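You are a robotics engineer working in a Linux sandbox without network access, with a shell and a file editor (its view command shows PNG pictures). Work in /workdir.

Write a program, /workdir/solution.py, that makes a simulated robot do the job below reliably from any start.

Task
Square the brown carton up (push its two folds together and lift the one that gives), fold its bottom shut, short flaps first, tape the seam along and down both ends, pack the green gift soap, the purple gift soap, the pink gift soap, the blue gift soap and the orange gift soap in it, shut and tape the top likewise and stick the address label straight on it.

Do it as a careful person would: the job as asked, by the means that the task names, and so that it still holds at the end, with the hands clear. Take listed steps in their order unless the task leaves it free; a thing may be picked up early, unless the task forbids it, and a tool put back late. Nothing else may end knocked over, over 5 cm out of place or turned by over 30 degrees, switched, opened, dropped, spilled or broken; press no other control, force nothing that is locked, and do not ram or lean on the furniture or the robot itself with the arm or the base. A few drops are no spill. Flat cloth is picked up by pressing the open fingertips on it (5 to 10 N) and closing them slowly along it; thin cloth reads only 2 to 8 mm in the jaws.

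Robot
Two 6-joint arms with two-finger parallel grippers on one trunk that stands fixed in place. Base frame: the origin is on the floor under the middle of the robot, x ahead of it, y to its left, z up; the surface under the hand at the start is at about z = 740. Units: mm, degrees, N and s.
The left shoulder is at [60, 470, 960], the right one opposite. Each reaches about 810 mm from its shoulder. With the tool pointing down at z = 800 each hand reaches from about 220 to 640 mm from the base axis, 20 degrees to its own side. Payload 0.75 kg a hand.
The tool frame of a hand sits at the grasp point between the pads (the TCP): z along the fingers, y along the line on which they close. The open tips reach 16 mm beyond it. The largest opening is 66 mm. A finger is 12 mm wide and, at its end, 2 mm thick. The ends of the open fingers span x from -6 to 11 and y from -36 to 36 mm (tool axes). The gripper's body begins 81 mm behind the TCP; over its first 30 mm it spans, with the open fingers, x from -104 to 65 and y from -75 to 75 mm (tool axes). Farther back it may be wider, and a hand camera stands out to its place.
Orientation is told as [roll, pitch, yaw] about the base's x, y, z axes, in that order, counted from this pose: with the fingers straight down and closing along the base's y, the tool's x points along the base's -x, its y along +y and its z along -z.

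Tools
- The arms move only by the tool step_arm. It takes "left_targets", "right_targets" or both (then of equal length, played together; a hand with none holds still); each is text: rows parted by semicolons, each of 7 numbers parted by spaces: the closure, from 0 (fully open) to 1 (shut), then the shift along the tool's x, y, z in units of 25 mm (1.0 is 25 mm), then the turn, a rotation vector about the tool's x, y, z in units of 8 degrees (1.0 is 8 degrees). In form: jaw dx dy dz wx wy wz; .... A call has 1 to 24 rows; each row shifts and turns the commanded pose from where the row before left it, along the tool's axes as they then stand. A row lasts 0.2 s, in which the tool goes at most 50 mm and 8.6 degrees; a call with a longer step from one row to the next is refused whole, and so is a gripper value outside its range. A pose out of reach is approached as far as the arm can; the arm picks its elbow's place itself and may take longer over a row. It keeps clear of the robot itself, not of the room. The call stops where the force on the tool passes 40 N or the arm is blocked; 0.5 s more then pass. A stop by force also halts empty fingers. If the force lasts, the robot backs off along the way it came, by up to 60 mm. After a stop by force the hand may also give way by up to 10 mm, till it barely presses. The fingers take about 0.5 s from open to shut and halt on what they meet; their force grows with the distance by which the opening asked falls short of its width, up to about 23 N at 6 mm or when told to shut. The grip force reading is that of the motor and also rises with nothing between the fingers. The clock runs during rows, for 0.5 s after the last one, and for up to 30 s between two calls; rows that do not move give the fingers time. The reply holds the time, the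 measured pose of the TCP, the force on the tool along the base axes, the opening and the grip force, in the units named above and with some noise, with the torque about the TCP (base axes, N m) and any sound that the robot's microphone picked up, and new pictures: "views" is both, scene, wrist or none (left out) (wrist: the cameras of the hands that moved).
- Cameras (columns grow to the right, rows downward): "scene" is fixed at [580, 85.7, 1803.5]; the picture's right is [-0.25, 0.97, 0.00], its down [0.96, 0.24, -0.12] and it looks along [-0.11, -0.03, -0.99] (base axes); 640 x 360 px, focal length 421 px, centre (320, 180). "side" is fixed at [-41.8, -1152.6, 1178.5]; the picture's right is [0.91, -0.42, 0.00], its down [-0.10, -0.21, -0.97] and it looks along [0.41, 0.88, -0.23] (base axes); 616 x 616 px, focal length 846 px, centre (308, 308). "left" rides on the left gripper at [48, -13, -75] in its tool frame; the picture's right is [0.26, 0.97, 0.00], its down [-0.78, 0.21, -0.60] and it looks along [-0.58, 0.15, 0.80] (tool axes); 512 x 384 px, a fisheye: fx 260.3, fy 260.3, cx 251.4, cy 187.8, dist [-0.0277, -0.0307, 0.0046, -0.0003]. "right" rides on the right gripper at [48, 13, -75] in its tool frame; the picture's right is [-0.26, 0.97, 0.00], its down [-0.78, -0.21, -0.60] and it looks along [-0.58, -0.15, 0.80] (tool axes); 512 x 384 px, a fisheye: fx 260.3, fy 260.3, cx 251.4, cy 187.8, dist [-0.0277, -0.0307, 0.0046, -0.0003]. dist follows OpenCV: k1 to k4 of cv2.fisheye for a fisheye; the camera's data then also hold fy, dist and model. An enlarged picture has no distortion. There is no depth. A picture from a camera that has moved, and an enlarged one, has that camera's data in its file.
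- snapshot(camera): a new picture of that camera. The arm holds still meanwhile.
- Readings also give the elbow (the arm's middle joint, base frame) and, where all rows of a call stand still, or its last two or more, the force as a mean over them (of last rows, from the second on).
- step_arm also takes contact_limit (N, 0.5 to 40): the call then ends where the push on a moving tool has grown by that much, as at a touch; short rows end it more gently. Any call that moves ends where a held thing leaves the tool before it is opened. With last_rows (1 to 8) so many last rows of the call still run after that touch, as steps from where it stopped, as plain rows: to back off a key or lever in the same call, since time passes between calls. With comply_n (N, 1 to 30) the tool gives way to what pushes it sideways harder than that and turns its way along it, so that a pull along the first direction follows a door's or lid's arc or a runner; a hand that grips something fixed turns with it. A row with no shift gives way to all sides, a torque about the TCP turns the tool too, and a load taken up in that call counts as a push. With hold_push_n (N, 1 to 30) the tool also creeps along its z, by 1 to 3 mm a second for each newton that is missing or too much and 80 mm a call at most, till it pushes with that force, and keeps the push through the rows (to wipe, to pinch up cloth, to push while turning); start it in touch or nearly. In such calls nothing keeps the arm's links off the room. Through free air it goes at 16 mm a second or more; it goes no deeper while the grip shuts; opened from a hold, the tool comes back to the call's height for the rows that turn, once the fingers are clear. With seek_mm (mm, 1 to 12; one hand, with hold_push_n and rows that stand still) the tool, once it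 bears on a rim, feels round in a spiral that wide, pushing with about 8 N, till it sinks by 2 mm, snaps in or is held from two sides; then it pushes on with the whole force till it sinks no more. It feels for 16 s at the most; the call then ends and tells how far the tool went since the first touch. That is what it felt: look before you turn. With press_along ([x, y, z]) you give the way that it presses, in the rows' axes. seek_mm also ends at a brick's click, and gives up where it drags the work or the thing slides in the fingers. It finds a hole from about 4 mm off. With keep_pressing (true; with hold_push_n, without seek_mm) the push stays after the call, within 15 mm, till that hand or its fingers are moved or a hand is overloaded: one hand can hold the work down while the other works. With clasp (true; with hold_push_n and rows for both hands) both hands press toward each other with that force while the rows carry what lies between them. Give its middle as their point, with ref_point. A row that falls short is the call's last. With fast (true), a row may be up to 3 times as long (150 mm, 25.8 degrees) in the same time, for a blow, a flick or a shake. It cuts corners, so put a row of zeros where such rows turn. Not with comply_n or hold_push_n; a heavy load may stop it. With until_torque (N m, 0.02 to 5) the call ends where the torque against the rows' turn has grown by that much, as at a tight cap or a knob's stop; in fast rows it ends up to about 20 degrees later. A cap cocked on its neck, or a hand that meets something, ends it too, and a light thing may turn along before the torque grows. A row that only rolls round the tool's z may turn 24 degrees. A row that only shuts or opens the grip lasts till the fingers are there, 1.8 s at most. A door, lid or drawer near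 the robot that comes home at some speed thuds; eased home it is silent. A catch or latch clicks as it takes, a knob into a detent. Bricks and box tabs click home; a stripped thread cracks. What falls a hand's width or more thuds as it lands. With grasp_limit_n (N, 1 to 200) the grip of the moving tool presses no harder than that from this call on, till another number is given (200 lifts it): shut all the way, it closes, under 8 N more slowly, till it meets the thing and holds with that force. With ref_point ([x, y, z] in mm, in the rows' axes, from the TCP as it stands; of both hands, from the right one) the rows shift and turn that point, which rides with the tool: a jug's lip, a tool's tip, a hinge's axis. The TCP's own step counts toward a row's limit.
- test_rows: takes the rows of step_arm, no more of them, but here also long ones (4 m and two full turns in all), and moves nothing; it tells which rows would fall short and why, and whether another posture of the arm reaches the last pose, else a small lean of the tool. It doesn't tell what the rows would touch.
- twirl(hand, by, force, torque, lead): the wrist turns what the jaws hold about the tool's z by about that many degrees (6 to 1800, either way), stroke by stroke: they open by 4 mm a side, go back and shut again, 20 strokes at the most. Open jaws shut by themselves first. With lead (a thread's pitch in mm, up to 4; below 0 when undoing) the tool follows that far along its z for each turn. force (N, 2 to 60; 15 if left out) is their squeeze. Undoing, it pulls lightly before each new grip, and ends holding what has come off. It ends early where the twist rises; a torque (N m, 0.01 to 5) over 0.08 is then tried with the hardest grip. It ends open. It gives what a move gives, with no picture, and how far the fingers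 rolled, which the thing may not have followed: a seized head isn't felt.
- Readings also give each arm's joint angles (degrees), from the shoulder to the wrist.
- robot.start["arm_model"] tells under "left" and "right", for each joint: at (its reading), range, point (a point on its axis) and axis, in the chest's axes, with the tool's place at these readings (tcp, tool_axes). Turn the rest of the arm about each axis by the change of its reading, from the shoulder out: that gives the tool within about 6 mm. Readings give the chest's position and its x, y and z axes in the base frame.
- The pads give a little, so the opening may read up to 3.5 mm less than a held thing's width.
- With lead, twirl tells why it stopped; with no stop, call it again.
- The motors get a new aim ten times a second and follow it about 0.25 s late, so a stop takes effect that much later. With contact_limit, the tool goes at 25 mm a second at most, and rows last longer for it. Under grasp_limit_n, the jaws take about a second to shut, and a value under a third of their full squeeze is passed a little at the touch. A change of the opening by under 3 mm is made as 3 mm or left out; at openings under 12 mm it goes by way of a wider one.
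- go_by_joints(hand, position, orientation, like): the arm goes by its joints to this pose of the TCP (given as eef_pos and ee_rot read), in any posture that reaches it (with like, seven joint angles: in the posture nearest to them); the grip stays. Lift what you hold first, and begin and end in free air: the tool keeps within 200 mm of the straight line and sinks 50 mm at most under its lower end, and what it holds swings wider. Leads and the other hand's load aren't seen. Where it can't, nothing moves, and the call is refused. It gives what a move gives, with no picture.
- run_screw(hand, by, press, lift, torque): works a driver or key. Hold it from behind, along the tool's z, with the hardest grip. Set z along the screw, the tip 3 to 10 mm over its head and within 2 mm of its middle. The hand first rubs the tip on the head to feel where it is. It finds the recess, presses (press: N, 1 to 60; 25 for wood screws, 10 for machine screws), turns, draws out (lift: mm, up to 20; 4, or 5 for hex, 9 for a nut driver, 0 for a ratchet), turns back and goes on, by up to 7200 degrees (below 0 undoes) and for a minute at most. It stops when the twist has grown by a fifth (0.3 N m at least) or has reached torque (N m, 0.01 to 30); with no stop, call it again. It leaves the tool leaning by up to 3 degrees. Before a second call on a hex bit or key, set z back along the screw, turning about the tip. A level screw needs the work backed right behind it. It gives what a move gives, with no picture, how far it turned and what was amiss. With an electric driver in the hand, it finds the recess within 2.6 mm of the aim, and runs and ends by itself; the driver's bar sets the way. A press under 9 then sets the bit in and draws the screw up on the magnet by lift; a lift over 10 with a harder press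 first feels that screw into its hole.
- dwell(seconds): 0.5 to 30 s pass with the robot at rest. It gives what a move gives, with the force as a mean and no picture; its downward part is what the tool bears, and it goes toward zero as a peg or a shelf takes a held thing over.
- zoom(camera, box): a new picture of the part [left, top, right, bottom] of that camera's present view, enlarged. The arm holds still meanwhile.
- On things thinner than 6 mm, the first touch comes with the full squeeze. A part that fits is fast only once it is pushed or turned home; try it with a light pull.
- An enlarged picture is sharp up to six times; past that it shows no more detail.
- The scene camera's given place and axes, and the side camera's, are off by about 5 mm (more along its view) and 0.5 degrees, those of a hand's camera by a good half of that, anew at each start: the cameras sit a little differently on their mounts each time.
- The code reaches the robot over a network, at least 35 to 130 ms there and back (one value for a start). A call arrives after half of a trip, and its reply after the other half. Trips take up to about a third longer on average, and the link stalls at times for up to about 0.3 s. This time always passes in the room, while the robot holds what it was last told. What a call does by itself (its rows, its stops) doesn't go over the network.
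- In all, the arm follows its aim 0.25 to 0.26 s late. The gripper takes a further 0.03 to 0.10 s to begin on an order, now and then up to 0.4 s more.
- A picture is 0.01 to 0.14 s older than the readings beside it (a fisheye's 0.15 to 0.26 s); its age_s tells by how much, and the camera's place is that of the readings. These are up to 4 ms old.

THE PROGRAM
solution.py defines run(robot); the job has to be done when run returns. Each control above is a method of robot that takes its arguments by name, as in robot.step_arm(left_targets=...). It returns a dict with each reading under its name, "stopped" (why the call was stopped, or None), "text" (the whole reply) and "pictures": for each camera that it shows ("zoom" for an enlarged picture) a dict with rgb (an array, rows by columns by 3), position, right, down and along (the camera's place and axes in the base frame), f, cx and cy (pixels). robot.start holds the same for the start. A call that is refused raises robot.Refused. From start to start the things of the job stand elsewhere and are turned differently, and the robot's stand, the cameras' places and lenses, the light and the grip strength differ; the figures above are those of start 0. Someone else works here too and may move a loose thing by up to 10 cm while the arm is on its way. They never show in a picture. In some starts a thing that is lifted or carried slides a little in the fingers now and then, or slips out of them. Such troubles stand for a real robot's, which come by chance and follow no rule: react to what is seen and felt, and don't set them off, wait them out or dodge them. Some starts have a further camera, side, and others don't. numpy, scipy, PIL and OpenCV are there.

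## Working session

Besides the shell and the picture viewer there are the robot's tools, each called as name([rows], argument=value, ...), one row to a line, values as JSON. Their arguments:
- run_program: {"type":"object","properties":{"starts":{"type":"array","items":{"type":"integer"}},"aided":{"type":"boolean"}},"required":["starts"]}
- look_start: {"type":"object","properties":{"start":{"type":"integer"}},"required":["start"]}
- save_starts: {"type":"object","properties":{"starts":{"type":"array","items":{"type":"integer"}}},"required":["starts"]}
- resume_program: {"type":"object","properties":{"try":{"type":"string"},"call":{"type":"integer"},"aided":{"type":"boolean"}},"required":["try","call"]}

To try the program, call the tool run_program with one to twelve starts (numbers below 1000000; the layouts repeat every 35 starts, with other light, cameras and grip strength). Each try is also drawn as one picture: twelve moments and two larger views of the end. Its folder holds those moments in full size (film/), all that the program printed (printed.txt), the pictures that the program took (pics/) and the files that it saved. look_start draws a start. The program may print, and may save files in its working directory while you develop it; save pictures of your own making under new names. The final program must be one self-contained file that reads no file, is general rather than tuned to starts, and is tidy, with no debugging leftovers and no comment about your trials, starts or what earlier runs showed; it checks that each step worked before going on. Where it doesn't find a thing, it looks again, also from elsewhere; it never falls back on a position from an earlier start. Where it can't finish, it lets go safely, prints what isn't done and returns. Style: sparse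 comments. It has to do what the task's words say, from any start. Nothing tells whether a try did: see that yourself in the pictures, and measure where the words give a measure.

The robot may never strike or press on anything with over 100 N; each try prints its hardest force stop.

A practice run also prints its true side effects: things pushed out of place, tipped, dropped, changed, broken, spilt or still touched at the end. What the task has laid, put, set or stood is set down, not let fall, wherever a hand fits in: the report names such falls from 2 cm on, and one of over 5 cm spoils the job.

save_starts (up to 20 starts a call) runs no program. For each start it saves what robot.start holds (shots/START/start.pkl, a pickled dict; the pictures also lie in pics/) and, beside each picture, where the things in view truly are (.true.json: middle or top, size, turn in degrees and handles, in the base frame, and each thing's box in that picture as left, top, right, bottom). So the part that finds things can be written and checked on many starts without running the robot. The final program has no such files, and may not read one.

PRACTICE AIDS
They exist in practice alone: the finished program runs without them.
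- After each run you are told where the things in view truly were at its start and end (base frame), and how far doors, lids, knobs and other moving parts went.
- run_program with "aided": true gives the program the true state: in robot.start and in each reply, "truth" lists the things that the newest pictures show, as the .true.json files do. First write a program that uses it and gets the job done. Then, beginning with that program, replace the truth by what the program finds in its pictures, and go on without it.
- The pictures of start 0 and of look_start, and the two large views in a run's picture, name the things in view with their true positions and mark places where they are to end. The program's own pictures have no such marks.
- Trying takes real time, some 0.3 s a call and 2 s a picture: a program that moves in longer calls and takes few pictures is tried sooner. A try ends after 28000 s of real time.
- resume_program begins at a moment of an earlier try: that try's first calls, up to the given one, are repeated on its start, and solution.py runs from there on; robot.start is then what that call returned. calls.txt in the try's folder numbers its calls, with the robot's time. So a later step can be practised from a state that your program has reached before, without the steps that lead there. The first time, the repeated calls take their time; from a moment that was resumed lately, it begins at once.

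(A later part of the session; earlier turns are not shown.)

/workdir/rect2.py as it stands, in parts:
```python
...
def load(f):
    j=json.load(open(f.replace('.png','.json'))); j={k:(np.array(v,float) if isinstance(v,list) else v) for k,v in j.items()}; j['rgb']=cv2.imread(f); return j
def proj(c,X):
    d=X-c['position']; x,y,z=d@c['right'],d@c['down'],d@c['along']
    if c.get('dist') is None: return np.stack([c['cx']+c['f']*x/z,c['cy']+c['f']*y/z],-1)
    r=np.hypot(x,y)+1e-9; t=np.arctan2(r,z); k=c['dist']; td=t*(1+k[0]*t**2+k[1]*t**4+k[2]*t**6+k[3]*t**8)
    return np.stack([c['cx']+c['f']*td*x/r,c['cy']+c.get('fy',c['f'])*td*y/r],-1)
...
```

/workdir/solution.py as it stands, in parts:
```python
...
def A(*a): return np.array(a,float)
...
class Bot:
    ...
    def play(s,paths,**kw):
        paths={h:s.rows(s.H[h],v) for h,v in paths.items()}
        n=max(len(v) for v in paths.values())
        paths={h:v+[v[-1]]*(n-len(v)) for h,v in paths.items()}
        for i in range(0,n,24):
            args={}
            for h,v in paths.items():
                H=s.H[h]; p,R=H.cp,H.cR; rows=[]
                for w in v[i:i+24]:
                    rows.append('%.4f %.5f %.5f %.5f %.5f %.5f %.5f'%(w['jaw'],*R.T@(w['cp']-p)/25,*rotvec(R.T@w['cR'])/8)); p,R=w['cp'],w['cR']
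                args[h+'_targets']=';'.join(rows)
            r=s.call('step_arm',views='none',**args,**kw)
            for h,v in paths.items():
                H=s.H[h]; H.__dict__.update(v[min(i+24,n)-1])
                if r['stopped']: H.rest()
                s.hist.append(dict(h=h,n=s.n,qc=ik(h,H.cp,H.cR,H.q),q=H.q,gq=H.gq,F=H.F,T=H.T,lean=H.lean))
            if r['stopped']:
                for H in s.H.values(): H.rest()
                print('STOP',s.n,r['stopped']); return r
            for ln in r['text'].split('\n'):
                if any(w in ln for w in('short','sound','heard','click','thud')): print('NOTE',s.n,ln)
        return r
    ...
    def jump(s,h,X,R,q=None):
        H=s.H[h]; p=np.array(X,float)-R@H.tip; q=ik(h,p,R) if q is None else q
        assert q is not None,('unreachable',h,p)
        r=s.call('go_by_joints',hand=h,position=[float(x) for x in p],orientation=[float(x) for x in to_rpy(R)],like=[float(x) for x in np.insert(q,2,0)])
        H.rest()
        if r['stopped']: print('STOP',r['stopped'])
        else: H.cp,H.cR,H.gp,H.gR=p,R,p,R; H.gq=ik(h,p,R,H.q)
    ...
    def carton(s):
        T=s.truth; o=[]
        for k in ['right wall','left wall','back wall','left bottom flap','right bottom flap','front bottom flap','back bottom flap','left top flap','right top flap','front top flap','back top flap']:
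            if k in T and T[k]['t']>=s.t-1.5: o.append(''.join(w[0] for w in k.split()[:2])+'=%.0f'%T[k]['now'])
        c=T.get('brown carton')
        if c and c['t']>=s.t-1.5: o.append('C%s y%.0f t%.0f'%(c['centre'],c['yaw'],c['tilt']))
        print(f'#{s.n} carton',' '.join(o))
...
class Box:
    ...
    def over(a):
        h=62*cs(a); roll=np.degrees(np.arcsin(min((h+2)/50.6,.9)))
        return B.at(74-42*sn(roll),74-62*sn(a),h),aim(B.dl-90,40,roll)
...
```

View /workdir/v/a.png

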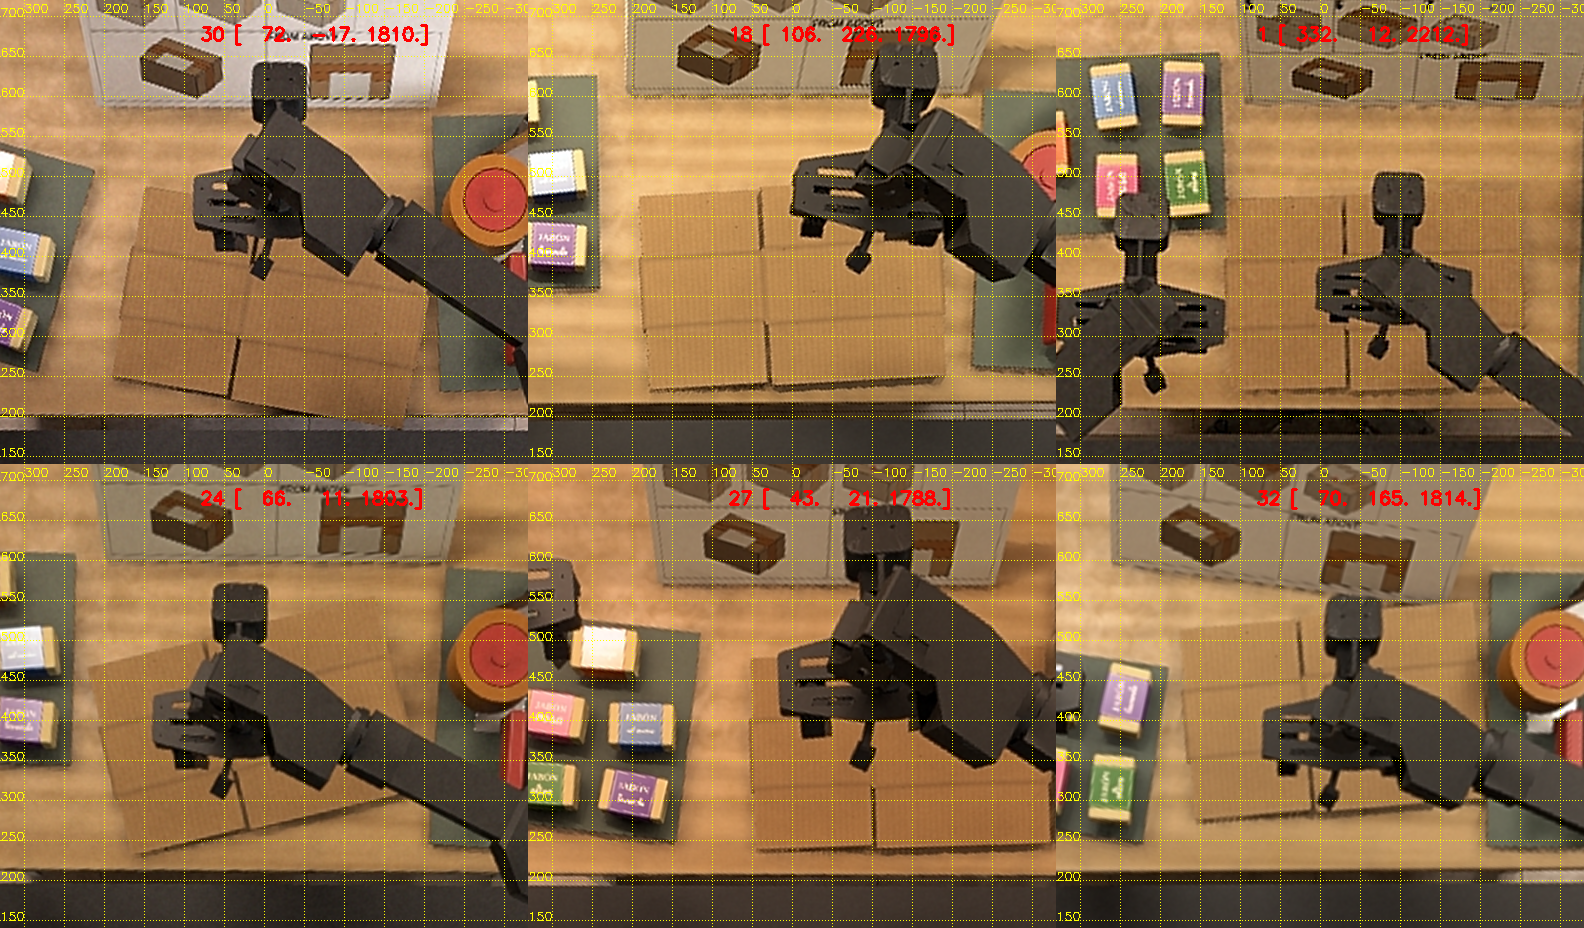

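```bash
cd /workdir; python3 - <<'E'
import sys; sys.path.insert(0,'.')
from rect2 import *
ims=[]
for i in (0,24,30,1):
    c=load(f'shots/{i}/pics/000_side.png'); print(i,c['position'],c['along'])
    im=cv2.resize(c['rgb'],None,fx=2,fy=2,interpolation=cv2.INTER_CUBIC)
    for z,col in ((839,(0,255,0)),(800,(0,255,255)),(760,(0,0,255))):
        for y in range(-560,561,40):
            u=proj(c,np.array([188,y,z]))*2; cv2.circle(im,(int(u[0]),int(u[1])),2,col,-1)
    u=(proj(c,np.array([220,-200,800]))*2).astype(int); x0=int(np.clip(u[0]-380,0,im.shape[1]-760)); y0=int(np.clip(u[1]-220,0,im.shape[0]-440))
    ims.append(im[y0:y0+440,x0:x0+760])
cv2.imwrite('v/a.png',np.vstack([np.hstack(ims[:2]),np.hstack(ims[2:])]))
E
```

```text
0 [  -41.8 -1152.6  1178.5] [ 0.4125  0.8815 -0.2299]
24 [  17.7 -806.8 1239.6] [ 0.3405  0.843  -0.4163]
30 [ 131.5 -877.  1140.9] [ 0.2972  0.9024 -0.3119]
1 [  40.   719.6 1300.3] [ 0.3895 -0.7534 -0.5297]
```

View /workdir/v/a.png

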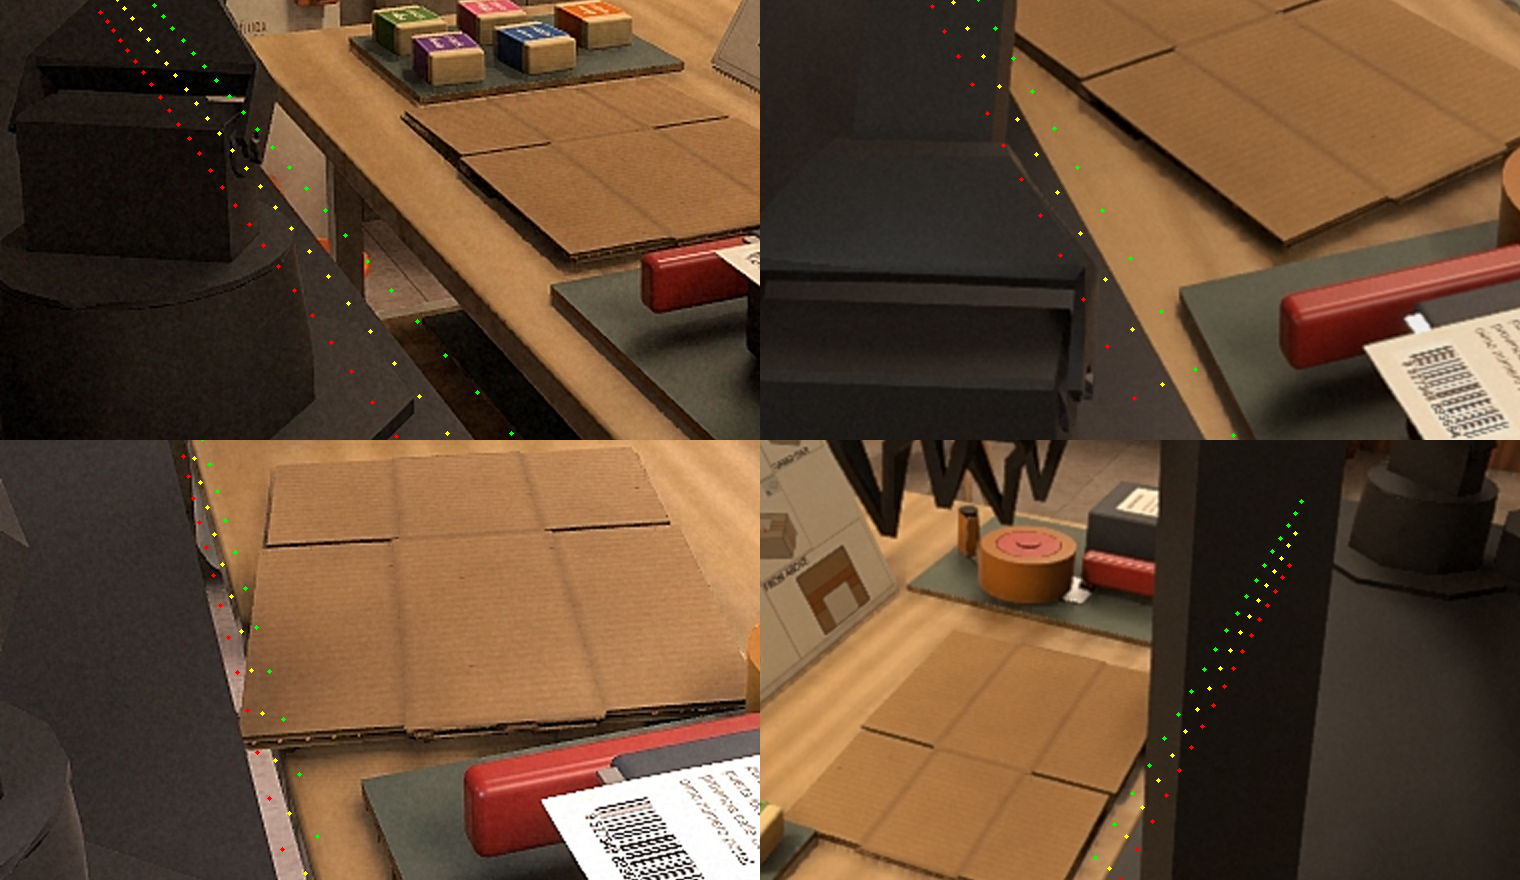

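```bash
cd /workdir; cat camfit.py; ls runs/103_start20/pics | head -20; cat runs/103_start20/pics/$(ls runs/103_start20/pics | grep json | tail -1) | head -c 900; echo; python3 -c "
import json
for x in json.load(open('shots/20/pics/000_left.true.json'))['things']: print(x['name'],x.get('box'))
print(open('shots/20/pics/000_left.json').read())"
```

```text
import json,pickle,numpy as np
from scipy.optimize import least_squares
from scipy.spatial.transform import Rotation as Rot
np.set_printoptions(precision=1,suppress=True)
def proj(p,Rc,c,X):
    d=(X-c)@Rc
    if p.get('model')=='fisheye':
        r=np.hypot(d[:,0],d[:,1]); th=np.arctan2(r,d[:,2]); k=p['dist']
        td=th*(1+k[0]*th**2+k[1]*th**4+k[2]*th**6+k[3]*th**8)
        return np.c_[p['cx']+p['f']*td*d[:,0]/r,p['cy']+p['fy']*td*d[:,1]/r]
    return np.c_[p['cx']+p['f']*d[:,0]/d[:,2],p['cy']+p['f']*d[:,1]/d[:,2]]
def corners(t):
    s=np.array(t['size'])/2; R=Rot.from_euler('z',t['yaw'],degrees=True).as_matrix()
    return np.array([[a,b,c] for a in(-1,1) for b in(-1,1) for c in(-1,1)])*s@R.T+t['centre']
for i in range(0,35,2):
    d=pickle.load(open(f'shots/{i}/start.pkl','rb')); o=f'{i}'
    for c in ['scene','left','right']:
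        p=d['pictures'][c]; T=[t for t in json.load(open(f'shots/{i}/pics/000_{c}.true.json'))['things'] if 'box' in t and 'size' in t and 'gun' not in t['name'] and 'centre' in t]
        if len(T)<4: continue
        R=np.c_[p['right'],p['down'],p['along']]
        def f(x):
            Rc=Rot.from_rotvec(np.radians(x[:3])).as_matrix()@R; r=[]
            for t in T:
                u=proj(p,Rc,p['position']+x[3:],corners(t)); r+=list(np.r_[u.min(0),u.max(0)]-t['box'])
            return np.r_[r,x[3:]/10]
        s=least_squares(f,np.zeros(6),loss='soft_l1')
        o+=f' | {c} {len(T)} {s.x[:3]} {s.x[3:]} {np.median(np.abs(s.fun)):.1f}'
    print(o)
749_zoom.json
749_zoom.png
759_zoom.json
759_zoom.png
761_zoom.json
761_zoom.png
763_zoom.json
763_zoom.png
765_zoom.json
765_zoom.png
769_zoom.json
769_zoom.png
771_zoom.json
771_zoom.png
772_zoom.json
772_zoom.png
{"position": [132.3, 106.0, 1824.0], "right": [-0.2647, -0.9643, 0.0], "down": [-0.9266, 0.2543, -0.277], "along": [0.2671, -0.0733, -0.9609], "f": 1849.9, "cx": 140.0, "cy": 214.5, "age_s": 0.122}
brown carton [95, 57, 118, 116]
green gift soap [141, 166, 189, 204]
brown carton inside None
purple gift soap [204, 171, 256, 213]
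pink gift soap [156, 119, 188, 160]
blue gift soap [204, 124, 260, 165]
orange gift soap [163, 63, 227, 109]
address label None
brown carton back bottom flap [-11, 12, 66, 101]
brown carton right bottom flap None
brown carton front bottom flap [28, 1, 124, 87]
brown carton back wall [-14, 45, 66, 138]
brown carton left bottom flap [29, 3, 122, 90]
brown carton right wall None
soap board [118, 43, 286, 211]
brown carton left wall [33, 48, 119, 128]
{"position": [353.2, 403.5, 1109.0], "right": [-0.2569, 0.9665, 0.0042], "down": [0.7838, 0.2058, 0.5859], "along": [0.5653, 0.1538, -0.8104], "f": 260.3, "cx": 251.4, "cy": 187.8, "fy": 260.3, "dist": [-0.0277, -0.0307, 0.0046, -0.0003], "model": "fisheye", "age_s": 0.253}
```

```bash
cd /workdir; grep -h "NOTE\|STOP" runs/*/printed.txt | cut -c1-200 | sed 's/[0-9.]\+/N/g' | sort | uniq -c | sort -rn | head -20; grep -l "test_rows" runs/*/solution.py | head; python3 -c "
import pickle
d=pickle.load(open('shots/20/start.pkl','rb')); print(d.keys()); print(d.get('text'))"
```

```text
     24 NOTE N heard: rip
     16 STOP N stopped in row N (right hand): the force on the tool passed its limit at N N (the readings are from after the stop); the commanded pose is now the measured one
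      6 NOTE N heard: snap
      4 NOTE N right hand out of reach, approached as far as the arm can: row N (row N: joint N at its end (N is at the shoulder); short by N mm and N degrees)
      4 NOTE N left hand out of reach, approached as far as the arm can: row N (row N: joint N at its end (N is at the shoulder); short by N mm and N degrees)
      3 STOP N stopped in row N (left hand): the arm was blocked (hand on something outside); the commanded pose is now the measured one
      3 NOTE N left hand out of reach, approached as far as the arm can: row N (row N: the arm would meet the robot's body; short by N mm and N degrees)
      3 NOTE N heard: rip, rip
      2 NOTE N left hand out of reach, approached as far as the arm can: row N (row N: the arm can't take that pose from this posture; short by N mm and N degrees)
      1 STOP N stopped in row N (right hand): the held thing left the tool; the commanded pose is now the measured one
      1 STOP N stopped in row N (left hand): the arm was blocked; the commanded pose is now the measured one
      1 NOTE N left hand out of reach, approached as far as the arm can: row N (row N: the arm is stretched; short by N mm and N degrees)
      1 NOTE N left hand out of reach, approached as far as the arm can: row N (row N: joint N, N at its end (N is at the shoulder); short by N mm and N degrees)
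      1 NOTE N heard: snap, rip, rip, rip
      1 NOTE N heard: rip, rip, rip, rip
      1 NOTE N heard: rip, rip, rip
runs/005_start3/solution.py
runs/021_start20/solution.py
runs/026_start20/solution.py
dict_keys(['stopped', 'text', 'time_s', 'left_eef_pos', 'left_ee_rot', 'left_force', 'left_wrist_torque', 'left_finger_gap', 'left_finger_force', 'left_joint angles', 'left_elbow', 'right_eef_pos', 'right_ee_rot', 'right_force', 'right_wrist_torque', 'right_finger_gap', 'right_finger_force', 'right_joint angles', 'right_elbow', 'chest position', 'chest axes', 'pictures', 'arm_model'])
time_s: 0.0
left_eef_pos: [400.4, 415.3, 1032.4]
left_ee_rot: [0.0, 0.9, 0.1]
left_force: [0.5, -0.6, 0.7]
left_wrist_torque: [0.07, 0.0, 0.02]
left_finger_gap: 65.9
left_finger_force: 0.0
left_joint angles: [9.1, -1.9, 0.0, 97.5, 0.1, 85.2, 9.1]
left_elbow: [109.0, 462.0, 1261.9]
right_eef_pos: [349.4, -43.8, 1013.3]
right_ee_rot: [-0.8, 0.6, 0.3]
right_force: [1.5, 1.0, 0.5]
right_wrist_torque: [0.02, 0.02, -0.01]
right_finger_gap: 65.9
right_finger_force: 0.0
right_joint angles: [55.8, 35.2, 0.0, 46.7, 0.0, 99.1, 55.5]
right_elbow: [185.1, -286.9, 1171.1]
chest position: [0.2, 0.2, 960.1]
chest axes: [[1.0, 0.0004, 0.0], [-0.0004, 1.0, 0.0], [0.0, 0.0, 1.0]]
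```

```bash
cd /workdir; mkdir -p f; cat > f/a_geo.py <<'E'
"""Square up a flat carton, shut and tape its bottom, pack five soaps, shut and tape its top, label it.

Units are mm, degrees, N and s. Places are those that the scene camera sees; each arm is tied to them
by showing that camera its fingertips.
"""
from itertools import product, zip_longest
from typing import NamedTuple

import cv2
import numpy as np
from scipy.optimize import least_squares, minimize
from scipy.spatial.transform import Rotation


class Trouble(Exception):
    """A step did not go as planned."""


# ---------------------------------------------------------------------------------------- geometry

def vec(*values):
    return np.array(values, float)


ZERO, UP = vec(0, 0, 0), vec(0, 0, 1)
TABLE = 740
FINGERS_DOWN = np.diag([-1.0, 1.0, -1.0])
norm = np.linalg.norm


def sin(angle):
    return np.sin(np.radians(angle))


def cos(angle):
    return np.cos(np.radians(angle))


def tan(angle):
    return np.tan(np.radians(angle))


def atan(y, x):
    return np.degrees(np.arctan2(y, x))


def acos(value):
    return np.degrees(np.arccos(np.clip(value, -1, 1)))


def wrap(angle, period=360):
    return (angle + period / 2) % period - period / 2


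def unit(vector):
    return vector / norm(vector)


def bearing(vector):
    return atan(vector[1], vector[0])


def heading(angle):
    return vec(cos(angle), sin(angle), 0)


def level(point, z):
    return vec(point[0], point[1], z)


def rot_y(angle):
    c, s = cos(angle), sin(angle)
    return np.array([[c, 0, s], [0, 1, 0], [-s, 0, c]])


def rot_z(angle):
    c, s = cos(angle), sin(angle)
    return np.array([[c, -s, 0], [s, c, 0], [0, 0, 1]])


def turn(axis, angle=1):
    return Rotation.from_rotvec(np.radians(axis * angle)).as_matrix()


def turn_between(first, second):
    return np.degrees(Rotation.from_matrix(first.T @ second).as_rotvec())


def aim(azimuth, dip, roll=0):
    """Tool axes with the fingers pointing toward `azimuth` and `dip` degrees below level."""
    return rot_z(azimuth) @ rot_y(90 + dip) @ rot_z(roll)


def frame(fingers, closing):
    z = unit(fingers)
    y = unit(closing - z * (closing @ z))
    return np.column_stack([np.cross(y, z), y, z])


class To(NamedTuple):
    """A waypoint of a hand's working point; what is None stays as it is."""
    at: np.ndarray = None
    rot: np.ndarray = None
    jaw: float = None
    push: np.ndarray = None

    def by(self, shift):
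        return self._replace(at=self.at + shift)

    def pushing(self, force):
        return self._replace(push=force)

    def shut(self, jaw=1):
        return self._replace(jaw=jaw)

    def then(self, way):
        return To(*(old if new is None else new for old, new in zip(self, way)))

    def toward(self, end, part):
        return To(self.at + (end.at - self.at) * part, self.rot @ turn(turn_between(self.rot, end.rot), part),
                  end.jaw, self.push + (end.push - self.push) * part)


E
cat > f/b_arm.py <<'E'
# -------------------------------------------------------------------------------------------- arms

JOINT_RANGE = np.array([[-175, 175], [-104, 70], [2, 178], [-175, 175], [-105, 126], [-175, 175]], float)
STIFFNESS = vec(77, 477, 409, 18, 67, 19)           # N m / rad
SAG = vec(0, .11, .1, .6, .35, 0)                   # degrees / N m
STICTION = vec(.13, .29, .2, .18, .24, .13)         # degrees
STICTION_LOADED = vec(0, .055, .045, 0, 0, 0)       # degrees / N m
UPPER_ARM, FOREARM, HAND = vec(60, 0, 300), 300, 199.7
REACH = 562                                         # shoulder to wrist; farther out the joints bind
TIP = vec(0, 0, 16)
HAND_OUTLINE = np.array([(x, side * y, z) for side in (-1, 1) for x, y, z in (
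    (0, 36, 16), (25, 75, -73), (-25, 75, -73), (25, 75, -98), (-25, 75, -98), (65, 25, -70),
    (-110, 25, -96), (-110, 25, -138), (45, 35, -200), (-45, 35, -200))], float)
CLUTTER_TOP = 850


class Row(NamedTuple):
    """Joint angles that are wanted, and those that must be ordered to get them from soft joints."""
    wanted: np.ndarray
    ordered: np.ndarray
    jaw: float
    push: np.ndarray
    slack: np.ndarray


def margin(q):
    return np.minimum(q - JOINT_RANGE[:, 0], JOINT_RANGE[:, 1] - q).min()


class Arm:
    def __init__(self, rig, name):
        self.rig, self.name = rig, name
        self.side = 1 if name == "right" else -1
        self.offset = ZERO
        self.bias = np.zeros(6)
        self.empty()
        self.read(rig.robot.start)
        self.rest(0)

    def empty(self):
        self.tip, self.load, self.held = TIP, 0, np.zeros((0, 3))

    @property
    def shoulder(self):
        return vec(60, -470 * self.side, 960) + self.offset

    @property
    def at(self):
        return self.tcp + self.offset + self.rot @ self.tip

    @property
    def goal(self):
        tcp, rot, _ = self.forward(self.row.wanted)
        return To(tcp + rot @ self.tip, rot, self.row.jaw, self.row.push)

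    @property
    def lag(self):
        return self.goal.at - self.at

    def read(self, reply):
        self.tcp = vec(*reply[self.name + "_eef_pos"])
        self.rot = Rotation.from_euler("xyz", reply[self.name + "_ee_rot"], True).as_matrix() @ FINGERS_DOWN
        self.gap = reply[self.name + "_finger_gap"]
        self.q = np.delete(vec(*reply[self.name + "_joint angles"]), 2)
        for q in self.inverse(To(self.at, self.rot)):
            if abs(q[4]) > 8 and np.abs(q - self.q).max() < 5:
                self.q = q

    def rest(self, jaw):
        self.row, self.synced = Row(self.q, self.q, jaw, ZERO, np.zeros(6)), False

    def forward(self, q):
        """The TCP, the tool's axes, and a point and an axis for each joint."""
        s = self.side
        waist = rot_z(s * q[0])
        forearm = waist @ rot_y(q[1] + q[2])
        rolled = forearm @ rot_z(s * q[3])
        rot = rolled @ rot_y(q[4]) @ rot_z(s * q[5])
        shoulder = self.shoulder
        elbow = shoulder + waist @ rot_y(q[1]) @ UPPER_ARM
        wrist = elbow + FOREARM * forearm[:, 2]
        points = np.array([shoulder, shoulder, elbow, wrist, wrist, wrist])
        axes = np.array([s * UP, waist[:, 1], waist[:, 1], s * forearm[:, 2], rolled[:, 1], s * rot[:, 2]])
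        return wrist + HAND * rot[:, 2], rot, (points, axes)

    def wrist(self, pose):
        return pose.at - pose.rot @ (self.tip + HAND * UP) - self.shoulder

    def inverse(self, pose):
        """The joint angles for a pose, with the wrist bent either way."""
        wrist, upper, crank = self.wrist(pose), norm(UPPER_ARM), atan(UPPER_ARM[0], UPPER_ARM[2])
        span = norm(wrist)
        if span > upper + FOREARM - 1:
            return []
        waist = bearing(wrist)
        lean = acos(wrist[2] / span) - acos((upper ** 2 + span ** 2 - FOREARM ** 2) / (2 * upper * span))
        bend = acos((span ** 2 - upper ** 2 - FOREARM ** 2) / (2 * upper * FOREARM))
        w = (rot_z(waist) @ rot_y(lean + bend)).T @ pose.rot
        return [vec(self.side * waist, lean - crank, bend + crank, self.side * atan(s * w[1, 2], s * w[0, 2]),
                    s * acos(w[2, 2]), self.side * atan(s * w[2, 1], -s * w[2, 0])) for s in (1, -1)]

    def track(self, poses, q):
        """Joint angles along poses, going on from q without regard to the joints' ranges."""
        path = []
        for pose in poses:
            steps = [wrap(other - q) for other in self.inverse(pose)]
            if not steps:
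                raise Trouble(f"the {self.name} hand cannot reach {pose.at.round()}")
            q = q + min(steps, key=lambda step: np.abs(step).max())
            path.append(q)
        return np.array(path)

    def postures(self, poses):
        """For each way to bend the wrist: its least margin along poses, and its angles at the first."""
        poses = [pose.pushing(ZERO) for pose in poses]
        fine = poses[:1] + [a.toward(b, t) for a, b in zip(poses, poses[1:]) for t in (.25, .5, .75, 1)]
        if any(not self.inverse(pose) for pose in fine):
            return []
        paths = [self.track(fine, q) for q in self.inverse(poses[0])]
        return [(min(min(margin(q), 2 * abs(q[4])) for q in path), path[0]) for path in paths]

    def jacobian(self, q):
        tcp, rot, (points, axes) = self.forward(q)
        return np.cross(axes, tcp + rot @ self.tip - points).T / 1000

    def gravity(self, q):
        tcp, rot, (points, axes) = self.forward(q)
        shoulder, elbow, wrist = points[1:4]
        masses = ((1, .8, shoulder + .8 * (elbow - shoulder)), (2, 1.1, (elbow + wrist) / 2),
                  (5, 1.1, wrist + 90 * rot[:, 2]), (5, self.load, tcp + 60 * rot[:, 2]))
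        return sum(9.81e-3 * kg * np.cross(centre - points, axes)[:, 2] * (np.arange(6) <= last)
                   for last, kg, centre in masses)

    def rows(self, steps):
        """Turn (angles, jaw, push) steps into rows that make up for sag, friction and the push."""
        last, rows = self.row, []
        for q, jaw, push in steps:
            if margin(q) < 0 or np.abs(q - last.wanted).max() > 60:
                raise Trouble(f"the {self.name} wrist cannot turn that way")
            slack, weight = np.clip(last.slack + (q - last.wanted) / .04, -1, 1), self.gravity(q)
            ordered = (q + self.bias - SAG * weight + (STICTION + STICTION_LOADED * np.abs(weight)) * slack
                       + np.degrees(self.jacobian(q).T @ push / STIFFNESS))
            count = self.count(last.ordered, ordered, 48, 8.4)
            rows += [Row(q, part, jaw, push, slack) for part in np.linspace(last.ordered, ordered, count + 1)[1:]]
            last = rows[-1]
        return rows

    def count(self, first, last, shift, angle):
        """How many rows a move by the joints needs to keep each within a shift and a turn."""
        parts = 1 + int(np.abs(last - first).max() / 10)
        poses = [self.forward(q) for q in np.linspace(first, last, parts + 1)]
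        return 1 + int(parts * max(max(norm(b[0] - a[0]) / shift, norm(turn_between(a[1], b[1])) / angle)
                                   for a, b in zip(poses, poses[1:])))

    def spell(self, rows):
        poses = [self.forward(row.ordered) for row in [self.row] + rows]
        return ";".join(" ".join(f"{value:.5f}" for value in (
            row.jaw, *a[1].T @ (b[0] - a[0]) / 25, *turn_between(a[1], b[1]) / 8))
            for row, a, b in zip(rows, poses, poses[1:]))

    def sweep(self, postures, speed=220):
        steps, last = [], self.row.wanted
        for q in postures:
            count = max(self.count(last, q, speed * .2, 7.8), int(np.abs(q - last).max() / 14) + 1)
            steps += [(part, self.row.jaw, ZERO) for part in np.linspace(last, q, count + 1)[1:]]
            last = q
        return steps

    def jump(self, wanted, ordered):
        tcp, rot, _ = self.forward(ordered)
        self.rig.call("go_by_joints", hand=self.name, position=(tcp - self.offset).tolist(),
                      orientation=Rotation.from_matrix(rot @ FINGERS_DOWN).as_euler("xyz", True).tolist(),
                      like=np.insert(ordered, 2, 0).tolist())
        self.row, self.synced = self.row._replace(wanted=wanted, ordered=ordered), True

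    def outline(self, q):
        tcp, rot, _ = self.forward(q)
        return tcp + np.vstack([HAND_OUTLINE, self.held]) @ rot.T

    def is_free(self, q):
        points = self.outline(q)
        other = self.rig.left if self is self.rig.right else self.rig.right
        elbow, wrist = other.forward(other.q)[2][0][2:4]
        links = np.vstack([np.linspace(elbow, wrist, 5), other.outline(other.q)])
        return (points[:, 2] > self.rig.floor(points)).all() and norm(points[:, None] - links, axis=2).min() > 55

    def route(self, goal):
        """Postures that lead to `goal`, raised at the shoulder just enough to pass over everything."""
        for lifts in sorted(product(range(0, 73, 8), repeat=2), key=lambda pair: sum(pair) + max(pair) / 2):
            vias = [np.maximum(q - vec(0, lift, 0, 0, 0, 0), np.minimum(q, JOINT_RANGE[:, 0] + 25))
                    for q, lift in zip((self.row.wanted, goal), lifts)]
            if all(map(self.is_free, vias)) and all(map(self.is_free, np.linspace(*vias, 30))):
                return vias + [goal]
        raise Trouble(f"the {self.name} arm has no free way")

    def glide(self, postures):
        """Go through postures by the joints. Rows cannot pass a straight wrist, so that is jumped over."""
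        self.bias, pending, last = np.zeros(6), [], self.row.wanted
        if not self.synced:
            self.jump(last, self.row.ordered)
        for q in postures:
            if last[4] * q[4] < 0:
                before, after = (last + (q - last) * np.clip((abs(last[4]) + d) / abs(q - last)[4], 0, 1)
                                 for d in (-14, 14))
                self.rig.play({self: self.sweep(pending + [before])})
                self.jump(after, after)
                pending = []
            pending.append(q)
            last = q
        self.rig.play({self: self.sweep(pending)})

    def travel(self, *poses):
        """Go through free air to the first pose, in the posture that serves the later ones best."""
        choices = [(least, q) for least, q in self.postures(poses) if least > 0]
        if not choices:
            raise Trouble(f"the {self.name} hand cannot reach {poses[0].at.round()} and on")
        _, q = max(choices, key=lambda c: min(c[0], 25) - np.abs(c[1] - self.q).max() / 50 + 4 * (c[1][4] > 0))
        if poses[0].jaw is not None:
            self.row = self.row._replace(jaw=poses[0].jaw)
        self.glide(self.route(q))

    def move(self, *way, **options):
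        self.rig.move({self: way}, **options)

    def shift(self, *shifts, **options):
        start = self.goal.at
        self.move(*(To(start + total, push=ZERO) for total in np.cumsum(shifts, axis=0)), **options)

    def go(self, *way, **options):
        self.move(*way, **options)
        self.rig.trim(self)

    def grip(self, jaw, rows=3, **options):
        self.rig.play({self: [(self.row.wanted, jaw, self.row.push)] * rows}, **options)

    def feel(self, reach, way=-UP):
        """Creep along `way` until the hand stays behind, and give the point where it rests."""
        start, lag = self.goal.at, max(self.lag @ way, 0)
        for depth in np.arange(3, reach + 3, 3):
            self.move(To(start + way * depth), speed=15)
            if self.lag @ way > lag + 2.5:
                return self.at
        raise Trouble(f"the {self.name} hand felt nothing")


class Rig:
    """Both arms, and the room that they have to keep clear of."""

    def __init__(self, robot):
        self.robot, self.sounds = robot, []
        self.left, self.right = self.arms = Arm(self, "left"), Arm(self, "right")
        self.card, self.carton = 540, None

    def floor(self, points):
        """How high a travelling hand must stay over these places."""
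        floor = np.clip(TABLE + 1.6 * (points[:, 0] - self.card + 40), CLUTTER_TOP, 1040)
        if self.carton is not None:
            floor = np.maximum(floor, self.carton.roof(points))
        return floor

    def call(self, tool, **options):
        try:
            reply = getattr(self.robot, tool)(**options)
        except self.robot.Refused as refusal:
            raise Trouble(f"{tool} was refused: {refusal}") from None
        for line in reply["text"].splitlines():
            if line.startswith("heard:"):
                self.sounds += line[6:].replace(",", " ").split()
        for arm in self.arms if "left_eef_pos" in reply else ():
            arm.read(reply)
            if reply["stopped"]:
                arm.rest(arm.row.jaw)
            if arm.name + " hand out of reach" in reply["text"]:
                arm.synced = False
        if reply["stopped"]:
            raise Trouble(reply["stopped"])
        return reply

    def play(self, paths, **options):
        paths = {arm: arm.rows(steps) for arm, steps in paths.items()}
        count = max(map(len, paths.values()))
        for first in range(0, count, 24):
            targets = {}
            for arm, rows in paths.items():
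                rows = (rows + rows[-1:] * count)[first:min(first + 24, count)]
                targets[arm.name + "_targets"], arm.row = arm.spell(rows), rows[-1]
            self.call("step_arm", views="none", **targets, **options)

    def move(self, ways, speed=100, spin=38, **options):
        """Take the hands through their waypoints on straight lines, in step with each other."""
        now, poses = {arm: arm.goal for arm in ways}, {arm: [] for arm in ways}
        for stage in zip_longest(*ways.values(), fillvalue=To()):
            legs = {arm: (now[arm], now[arm].then(way)) for arm, way in zip(ways, stage)}
            count = int(np.ceil(max(max(5 * norm(b.at - a.at) / speed, 5 * norm(turn_between(a.rot, b.rot)) / spin,
                                        norm(b.push - a.push) / 3, 1) for a, b in legs.values())))
            for arm, (start, end) in legs.items():
                poses[arm] += [start.toward(end, (i + 1) / count) for i in range(count)]
                now[arm] = end
        self.play({arm: [(q, pose.jaw, pose.push) for q, pose in zip(arm.track(path, arm.row.wanted), path)]
                   for arm, path in poses.items()}, **options)

    def trim(self, *arms):
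        """Work off what is left of the hands' lag in free air."""
        for _ in range(2):
            arms = [arm for arm in arms if norm(arm.lag) > 1]
            for arm in arms:
                error, slack = arm.row.wanted - arm.q, arm.row.slack
                off = np.abs(error) > .05
                arm.bias = np.clip(arm.bias + .7 * error * off * (np.abs(slack) > .99), -.35, .35)
                arm.row = arm.row._replace(slack=np.where(off, np.sign(error), slack))
            if arms:
                self.move({arm: [To()] * 2 for arm in arms})

    def follow(self, ways, tolerance=5, tries=3, most=12):
        """Like move, against a resistance: the push grows with the lag, up to `most` each way."""
        for stage in zip(*ways.values()):
            for _ in range(tries):
                steps = {}
                for arm, way in zip(ways, stage):
                    jacobian = arm.jacobian(arm.q)
                    give, axes = np.linalg.eigh(1000 * (jacobian / STIFFNESS) @ jacobian.T)
                    push = axes.T @ arm.row.push + .7 * np.minimum(1 / give, 1.2) * (axes.T @ arm.lag)
                    steps[arm] = [way.pushing(axes @ np.clip(push, -most, most))]
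                self.move(steps, speed=60)
                if all(norm(arm.lag) < tolerance for arm in ways):
                    break

    def wait(self, seconds):
        self.call("dwell", seconds=seconds)

    def tuck(self, *arms):
        """Fold arms away, out of the scene camera's sight and each other's way."""
        routes = {}
        for arm in arms or self.arms:
            goal = np.r_[-50, -45, 122, arm.row.wanted[3:]]
            if np.abs(goal - arm.row.wanted).max() > 1:
                arm.bias, routes[arm] = np.zeros(6), arm.sweep(arm.route(goal), speed=235)
        if routes:
            self.play(routes)


E
cat > dev/over.py <<'E'
# ---- development overlay (not part of the final program)
import pickle as _pk, os as _os, json as _js, time as _tm, traceback as _tb
np.set_printoptions(precision=1, suppress=True, linewidth=170)
class Dev:
    n=0; truth={}; t=0; t0=_tm.time(); pics=[]
_call=Rig.call
def _logged(self,tool,**k):
    Dev.n+=1; f=getattr(self.robot,tool)
    class P:
        Refused=self.robot.Refused
        def __getattr__(s,name):
            def g(**kw):
                r=f(**kw); Dev.t=r.get('time_s',Dev.t)
                for t in r.get('truth',None) or []: Dev.truth[t['name'].replace('brown carton ','')]=dict(t,t=Dev.t,n=Dev.n)
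                if r.get('truth') and r.get('pictures'): _js.dump(r['truth'],open(f'true_{Dev.n:03d}.json','w'))
                for ln in r['text'].split('\n'):
                    if tool!='test_rows' and any(w in ln for w in('short by','heard')): print(f'#{Dev.n} NOTE',ln[:150])
                if r['stopped']: print(f'#{Dev.n} STOP',r['stopped'][:130])
                return r
            return g
    robot=self.robot; self.robot=P()
    try: return _call(self,tool,**k)
    finally: self.robot=robot
Rig.call=_logged
E
cat > dev/x1.py <<'E'
def zoom(rig,cams,cam,X,size):
    p=cams[cam]; Hh,W=p['rgb'].shape[:2]
    d=np.array(X)-p['position']; z=d@p['along']; c=vec(p['cx']+p['f']*(d@p['right'])/z,p['cy']+p['f']*(d@p['down'])/z)
    hh=min(size*p['f']/z/2,Hh/2); w=hh*W/Hh
    c=np.clip(c,[w,hh],[W-w,Hh-hh])
    return rig.call('zoom',camera=cam,box=[int(c[0]-w),int(c[1]-hh),int(c[0]+w),int(c[1]+hh)])['pictures']['zoom']
def run(robot):
    rig=Rig(robot); cams=robot.start['pictures']; L,R=rig.arms; log=[]
    for a in rig.arms: a.jump(a.q,a.q)
    rig.tuck(); rig.call('snapshot',camera='scene')
    for X,s in ((vec(430,0,745),440),(vec(440,-400,780),330),(vec(480,350,770),380)): zoom(rig,cams,'scene',X,s)
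    T=Dev.truth; w=T['brown carton']; c=vec(*w['centre']); e=heading(w['yaw']); P=level(c+e*60,790); P[0]=min(P[0],430); print(P)
    for a in rig.arms:
        s=a.side; az=bearing(P-a.shoulder)
        for k,(da,el,ro) in enumerate([(25,20,0),(-25,42,0),(35,50,0),(0,70,0),(0,85,0),(20,35,90)]):
            p=To(P+UP*(25 if el<30 or ro else 0),aim(az+da*s,el,ro),1)
            try: a.travel(p.by(UP*40),p,p.by(-UP*40))
            except Trouble as t: print(t); continue
            a.go(p); rec=dict(arm=a.name,at=a.at,rot=a.rot,q=a.q,n=Dev.n+1)
            zoom(rig,cams,'scene',a.at+UP*20,200)
            if 'side' in cams: zoom(rig,cams,'side',a.at,160)
            if el>40:
                a.go(To(level(P,765))); rec['touch']=a.feel(30); a.shift(UP*40)
            print(Dev.n,a.name,da,el,ro,rec['at']-p.at,rec.get('touch'),a.q); log.append(rec)
        if s<0:
            a.travel(To(vec(400,c[1],800),aim(-10,47,90)),To(vec(400,c[1],744),aim(-10,47,90))); qs=a.track([To(vec(x,c[1],744),aim(-10,47,90)) for x in range(400,270,-6)],a.q)
            r=rig.call('test_rows',left_targets=a.spell([Row(q,q,1,ZERO,0) for q in qs])); print(r['text'][:420])
        rig.tuck(a)
    _pk.dump(log,open('log.pkl','wb')); print(Dev.t,_tm.time()-Dev.t0)
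E
cat > mk2.sh <<'E'
#!/bin/bash
cd /workdir; cat "$@" > solution.py; python3 -m py_compile solution.py
E
chmod +x mk2.sh; ./mk2.sh f/a_geo.py f/b_arm.py dev/over.py dev/x1.py
cat > dev/fake.py <<'E'
"kinematic stand-in for the robot"
import pickle,numpy as np,json
from scipy.spatial.transform import Rotation as Rot
R0=np.diag([-1.,1,-1])
class Fake:
    class Refused(Exception): pass
    def __init__(s,i,G):
        s.start=pickle.load(open(f'/workdir/shots/{i}/start.pkl','rb')); s.G=G; s.t=0; s.n=0; s.pics=0; s.i=i
        class Rg: robot=s
        s.A={h:G['Arm'](Rg,h) for h in ('left','right')}; s.q={h:a.q for h,a in s.A.items()}; s.jaw={h:0 for h in s.A}; s.watch=None
        for a in s.A.values(): a.tip=np.zeros(3)
    def reply(s,**k):
        s.n+=1; r=dict(stopped=None,text='',time_s=s.t,**k)
        for h,a in s.A.items():
            q=s.q[h]; q=q+s.G['SAG']*a.gravity(q); p,R,_=a.forward(q)
            r.update({h+'_eef_pos':p,h+'_ee_rot':Rot.from_matrix(R@R0).as_euler('xyz',True),h+'_finger_gap':66*(1-s.jaw[h]),h+'_joint angles':np.insert(q,2,0)})
        return r
    def step_arm(s,**k):
        for h,a in s.A.items():
            if h+'_targets' not in k: continue
            rows=np.array([[float(v) for v in r.split()] for r in k[h+'_targets'].split(';')]); assert len(rows)<=24
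            p,R,_=a.forward(s.q[h])
            for r in rows:
                assert np.linalg.norm(r[1:4])*25<=50 and np.linalg.norm(r[4:])*8<=8.6,r
                p=p+R@r[1:4]*25; R=R@Rot.from_rotvec(np.radians(r[4:]*8)).as_matrix(); s.q[h]=a.track([s.G['To'](p,R)],s.q[h])[0]; s.jaw[h]=r[0]
                if s.watch: s.watch(h,s.q[h])
        s.t+=.2*len(rows)+.7; return s.reply()
    def go_by_joints(s,hand,position,orientation,like):
        s.q[hand]=np.delete(like,2); s.t+=1.5; return s.reply()
    def dwell(s,seconds): s.t+=seconds; return s.reply()
    def zoom(s,camera,box): s.pics+=1; return s.reply(pictures={'zoom':s.start['pictures'][camera]},truth=json.load(open(f'/workdir/shots/{s.i}/pics/000_scene.true.json'))['things']+json.load(open(f'/workdir/shots/{s.i}/pics/000_side.true.json'))['things'])
    def snapshot(s,camera): s.pics+=1; return s.reply(pictures={camera:s.start['pictures'][camera]})
    def test_rows(s,**k): return s.reply()
E
cat > dev/dry1.py <<'E'
import runpy,os,sys; sys.path.insert(0,'/workdir/dev'); from fake import *
os.makedirs('/tmp/dry',exist_ok=True); os.chdir('/tmp/dry')
M=runpy.run_path('/workdir/solution.py'); G=M['run'].__globals__
G['Arm'].feel=lambda s,*a,**k:s.at
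for i in sys.argv[1:]:
    f=Fake(int(i),G); M['run'](f); print(f.n,f.t,f.pics)
E
python3 dev/dry1.py 30 5
```

```text
[340.6  -4.1 790. ]
16 left 25 20 0 [-1.4 -1.4 -6.9] None [ 46.4  40.5 112.2 -49.4 -50.   22.1]
28 left -25 42 0 [-0.5 -0.7 -7.4] [339.9  -4.5 757.5] [ 69.1  33.1 106.  -93.8  24.8 118.9]
38 left 35 50 0 [ -1.8   6.1 -14.1] [343.3  -2.9 756.4] [ 48.9  34.6  97.1  59.6  32.1 -93.2]
48 left 0 70 0 [ -4.3   4.7 -14.5] [335.9   1.2 750.6] [59.6 35.2 86.5 -0.3 37.7  0.2]
58 left 0 85 0 [ -3.9   4.7 -15.1] [336.2   1.3 749.9] [59.6 44.1 66.9 -0.3 63.3  0.2]
65 left 20 35 90 [ 1.6 -0.2 -6.9] None [ 50.3  33.7 110.6 121.3  27.9 128. ]

78 right 25 20 0 [-1.3  1.4 -6.8] None [ 45.8  39.9 113.9 -49.  -50.7  21.2]
90 right -25 42 0 [-0.5  0.7 -7.3] [339.9  -3.6 757.7] [ 68.8  32.2 107.7 -95.7  25.  121.1]
100 right 35 50 0 [ -1.9  -6.1 -13.8] [343.3  -5.3 756.5] [ 48.3  33.6  99.   61.   31.7 -94.8]
110 right 0 70 0 [ -4.3  -4.7 -14.2] [335.9  -9.3 750.9] [59.1 34.1 88.6 -0.3 36.7  0.2]
120 right 0 85 0 [ -4.   -4.7 -14.9] [336.2  -9.4 750.2] [59.1 42.6 69.7 -0.3 62.   0.2]
126 right 20 35 90 [ 1.6  0.3 -6.7] None [ 49.7  33.  112.3 122.6  28.5 -53.5]
173.09999999999982 0.8776841163635254
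128 173.09999999999982 28
[430.   -0.2 790. ]
143 left 25 20 0 [-1.6 -1.7 -8. ] None [  40.3   45.1  100.5  127.2   44.9 -151. ]
154 left -25 42 0 [-2.3 -2.3 -9.4] [427.3  -2.2 755.3] [ 60.5  39.1  93.2 -80.   24.7 103. ]
164 left 35 50 0 [ -2.5   5.8 -15.9] [432.4   1.3 755.5] [ 42.3  41.5  83.1  50.9  35.4 -82. ]
174 left 0 70 0 [ -4.9   4.1 -16.5] [424.6   4.4 748.5] [52.  43.6 70.4 -0.3 45.4  0.2]
184 left 0 85 0 [ -4.4   3.9 -17.2] [425.    4.3 747.8] [52.  56.4 43.  -0.3 74.9  0.2]
192 left 20 35 90 [ 1.3  0.2 -8.1] None [ 43.7  39.4  98.4 -69.6 -24.5 -39. ]

205 right 25 20 0 [-1.6  1.7 -8. ] None [  40.3   45.1  100.6  127.2   45.  -151. ]
216 right -25 42 0 [-2.3  2.3 -9.4] [427.3   1.7 755.3] [ 60.5  39.1  93.3 -80.1  24.7 103.1]
226 right 35 50 0 [ -2.5  -5.8 -15.8] [432.4  -1.7 755.5] [ 42.3  41.5  83.3  51.   35.4 -82.1]
236 right 0 70 0 [ -4.9  -4.1 -16.4] [424.6  -4.9 748.6] [52.  43.5 70.5 -0.3 45.3  0.2]
246 right 0 85 0 [ -4.4  -3.9 -17.2] [425.   -4.7 747.8] [52.  56.2 43.2 -0.3 74.8  0.2]
252 right 20 35 90 [ 1.3 -0.2 -8.1] None [ 43.6  39.4  98.5 110.5  24.5 -39.1]
172.89999999999978 1.6452548503875732
126 172.89999999999978 28
```

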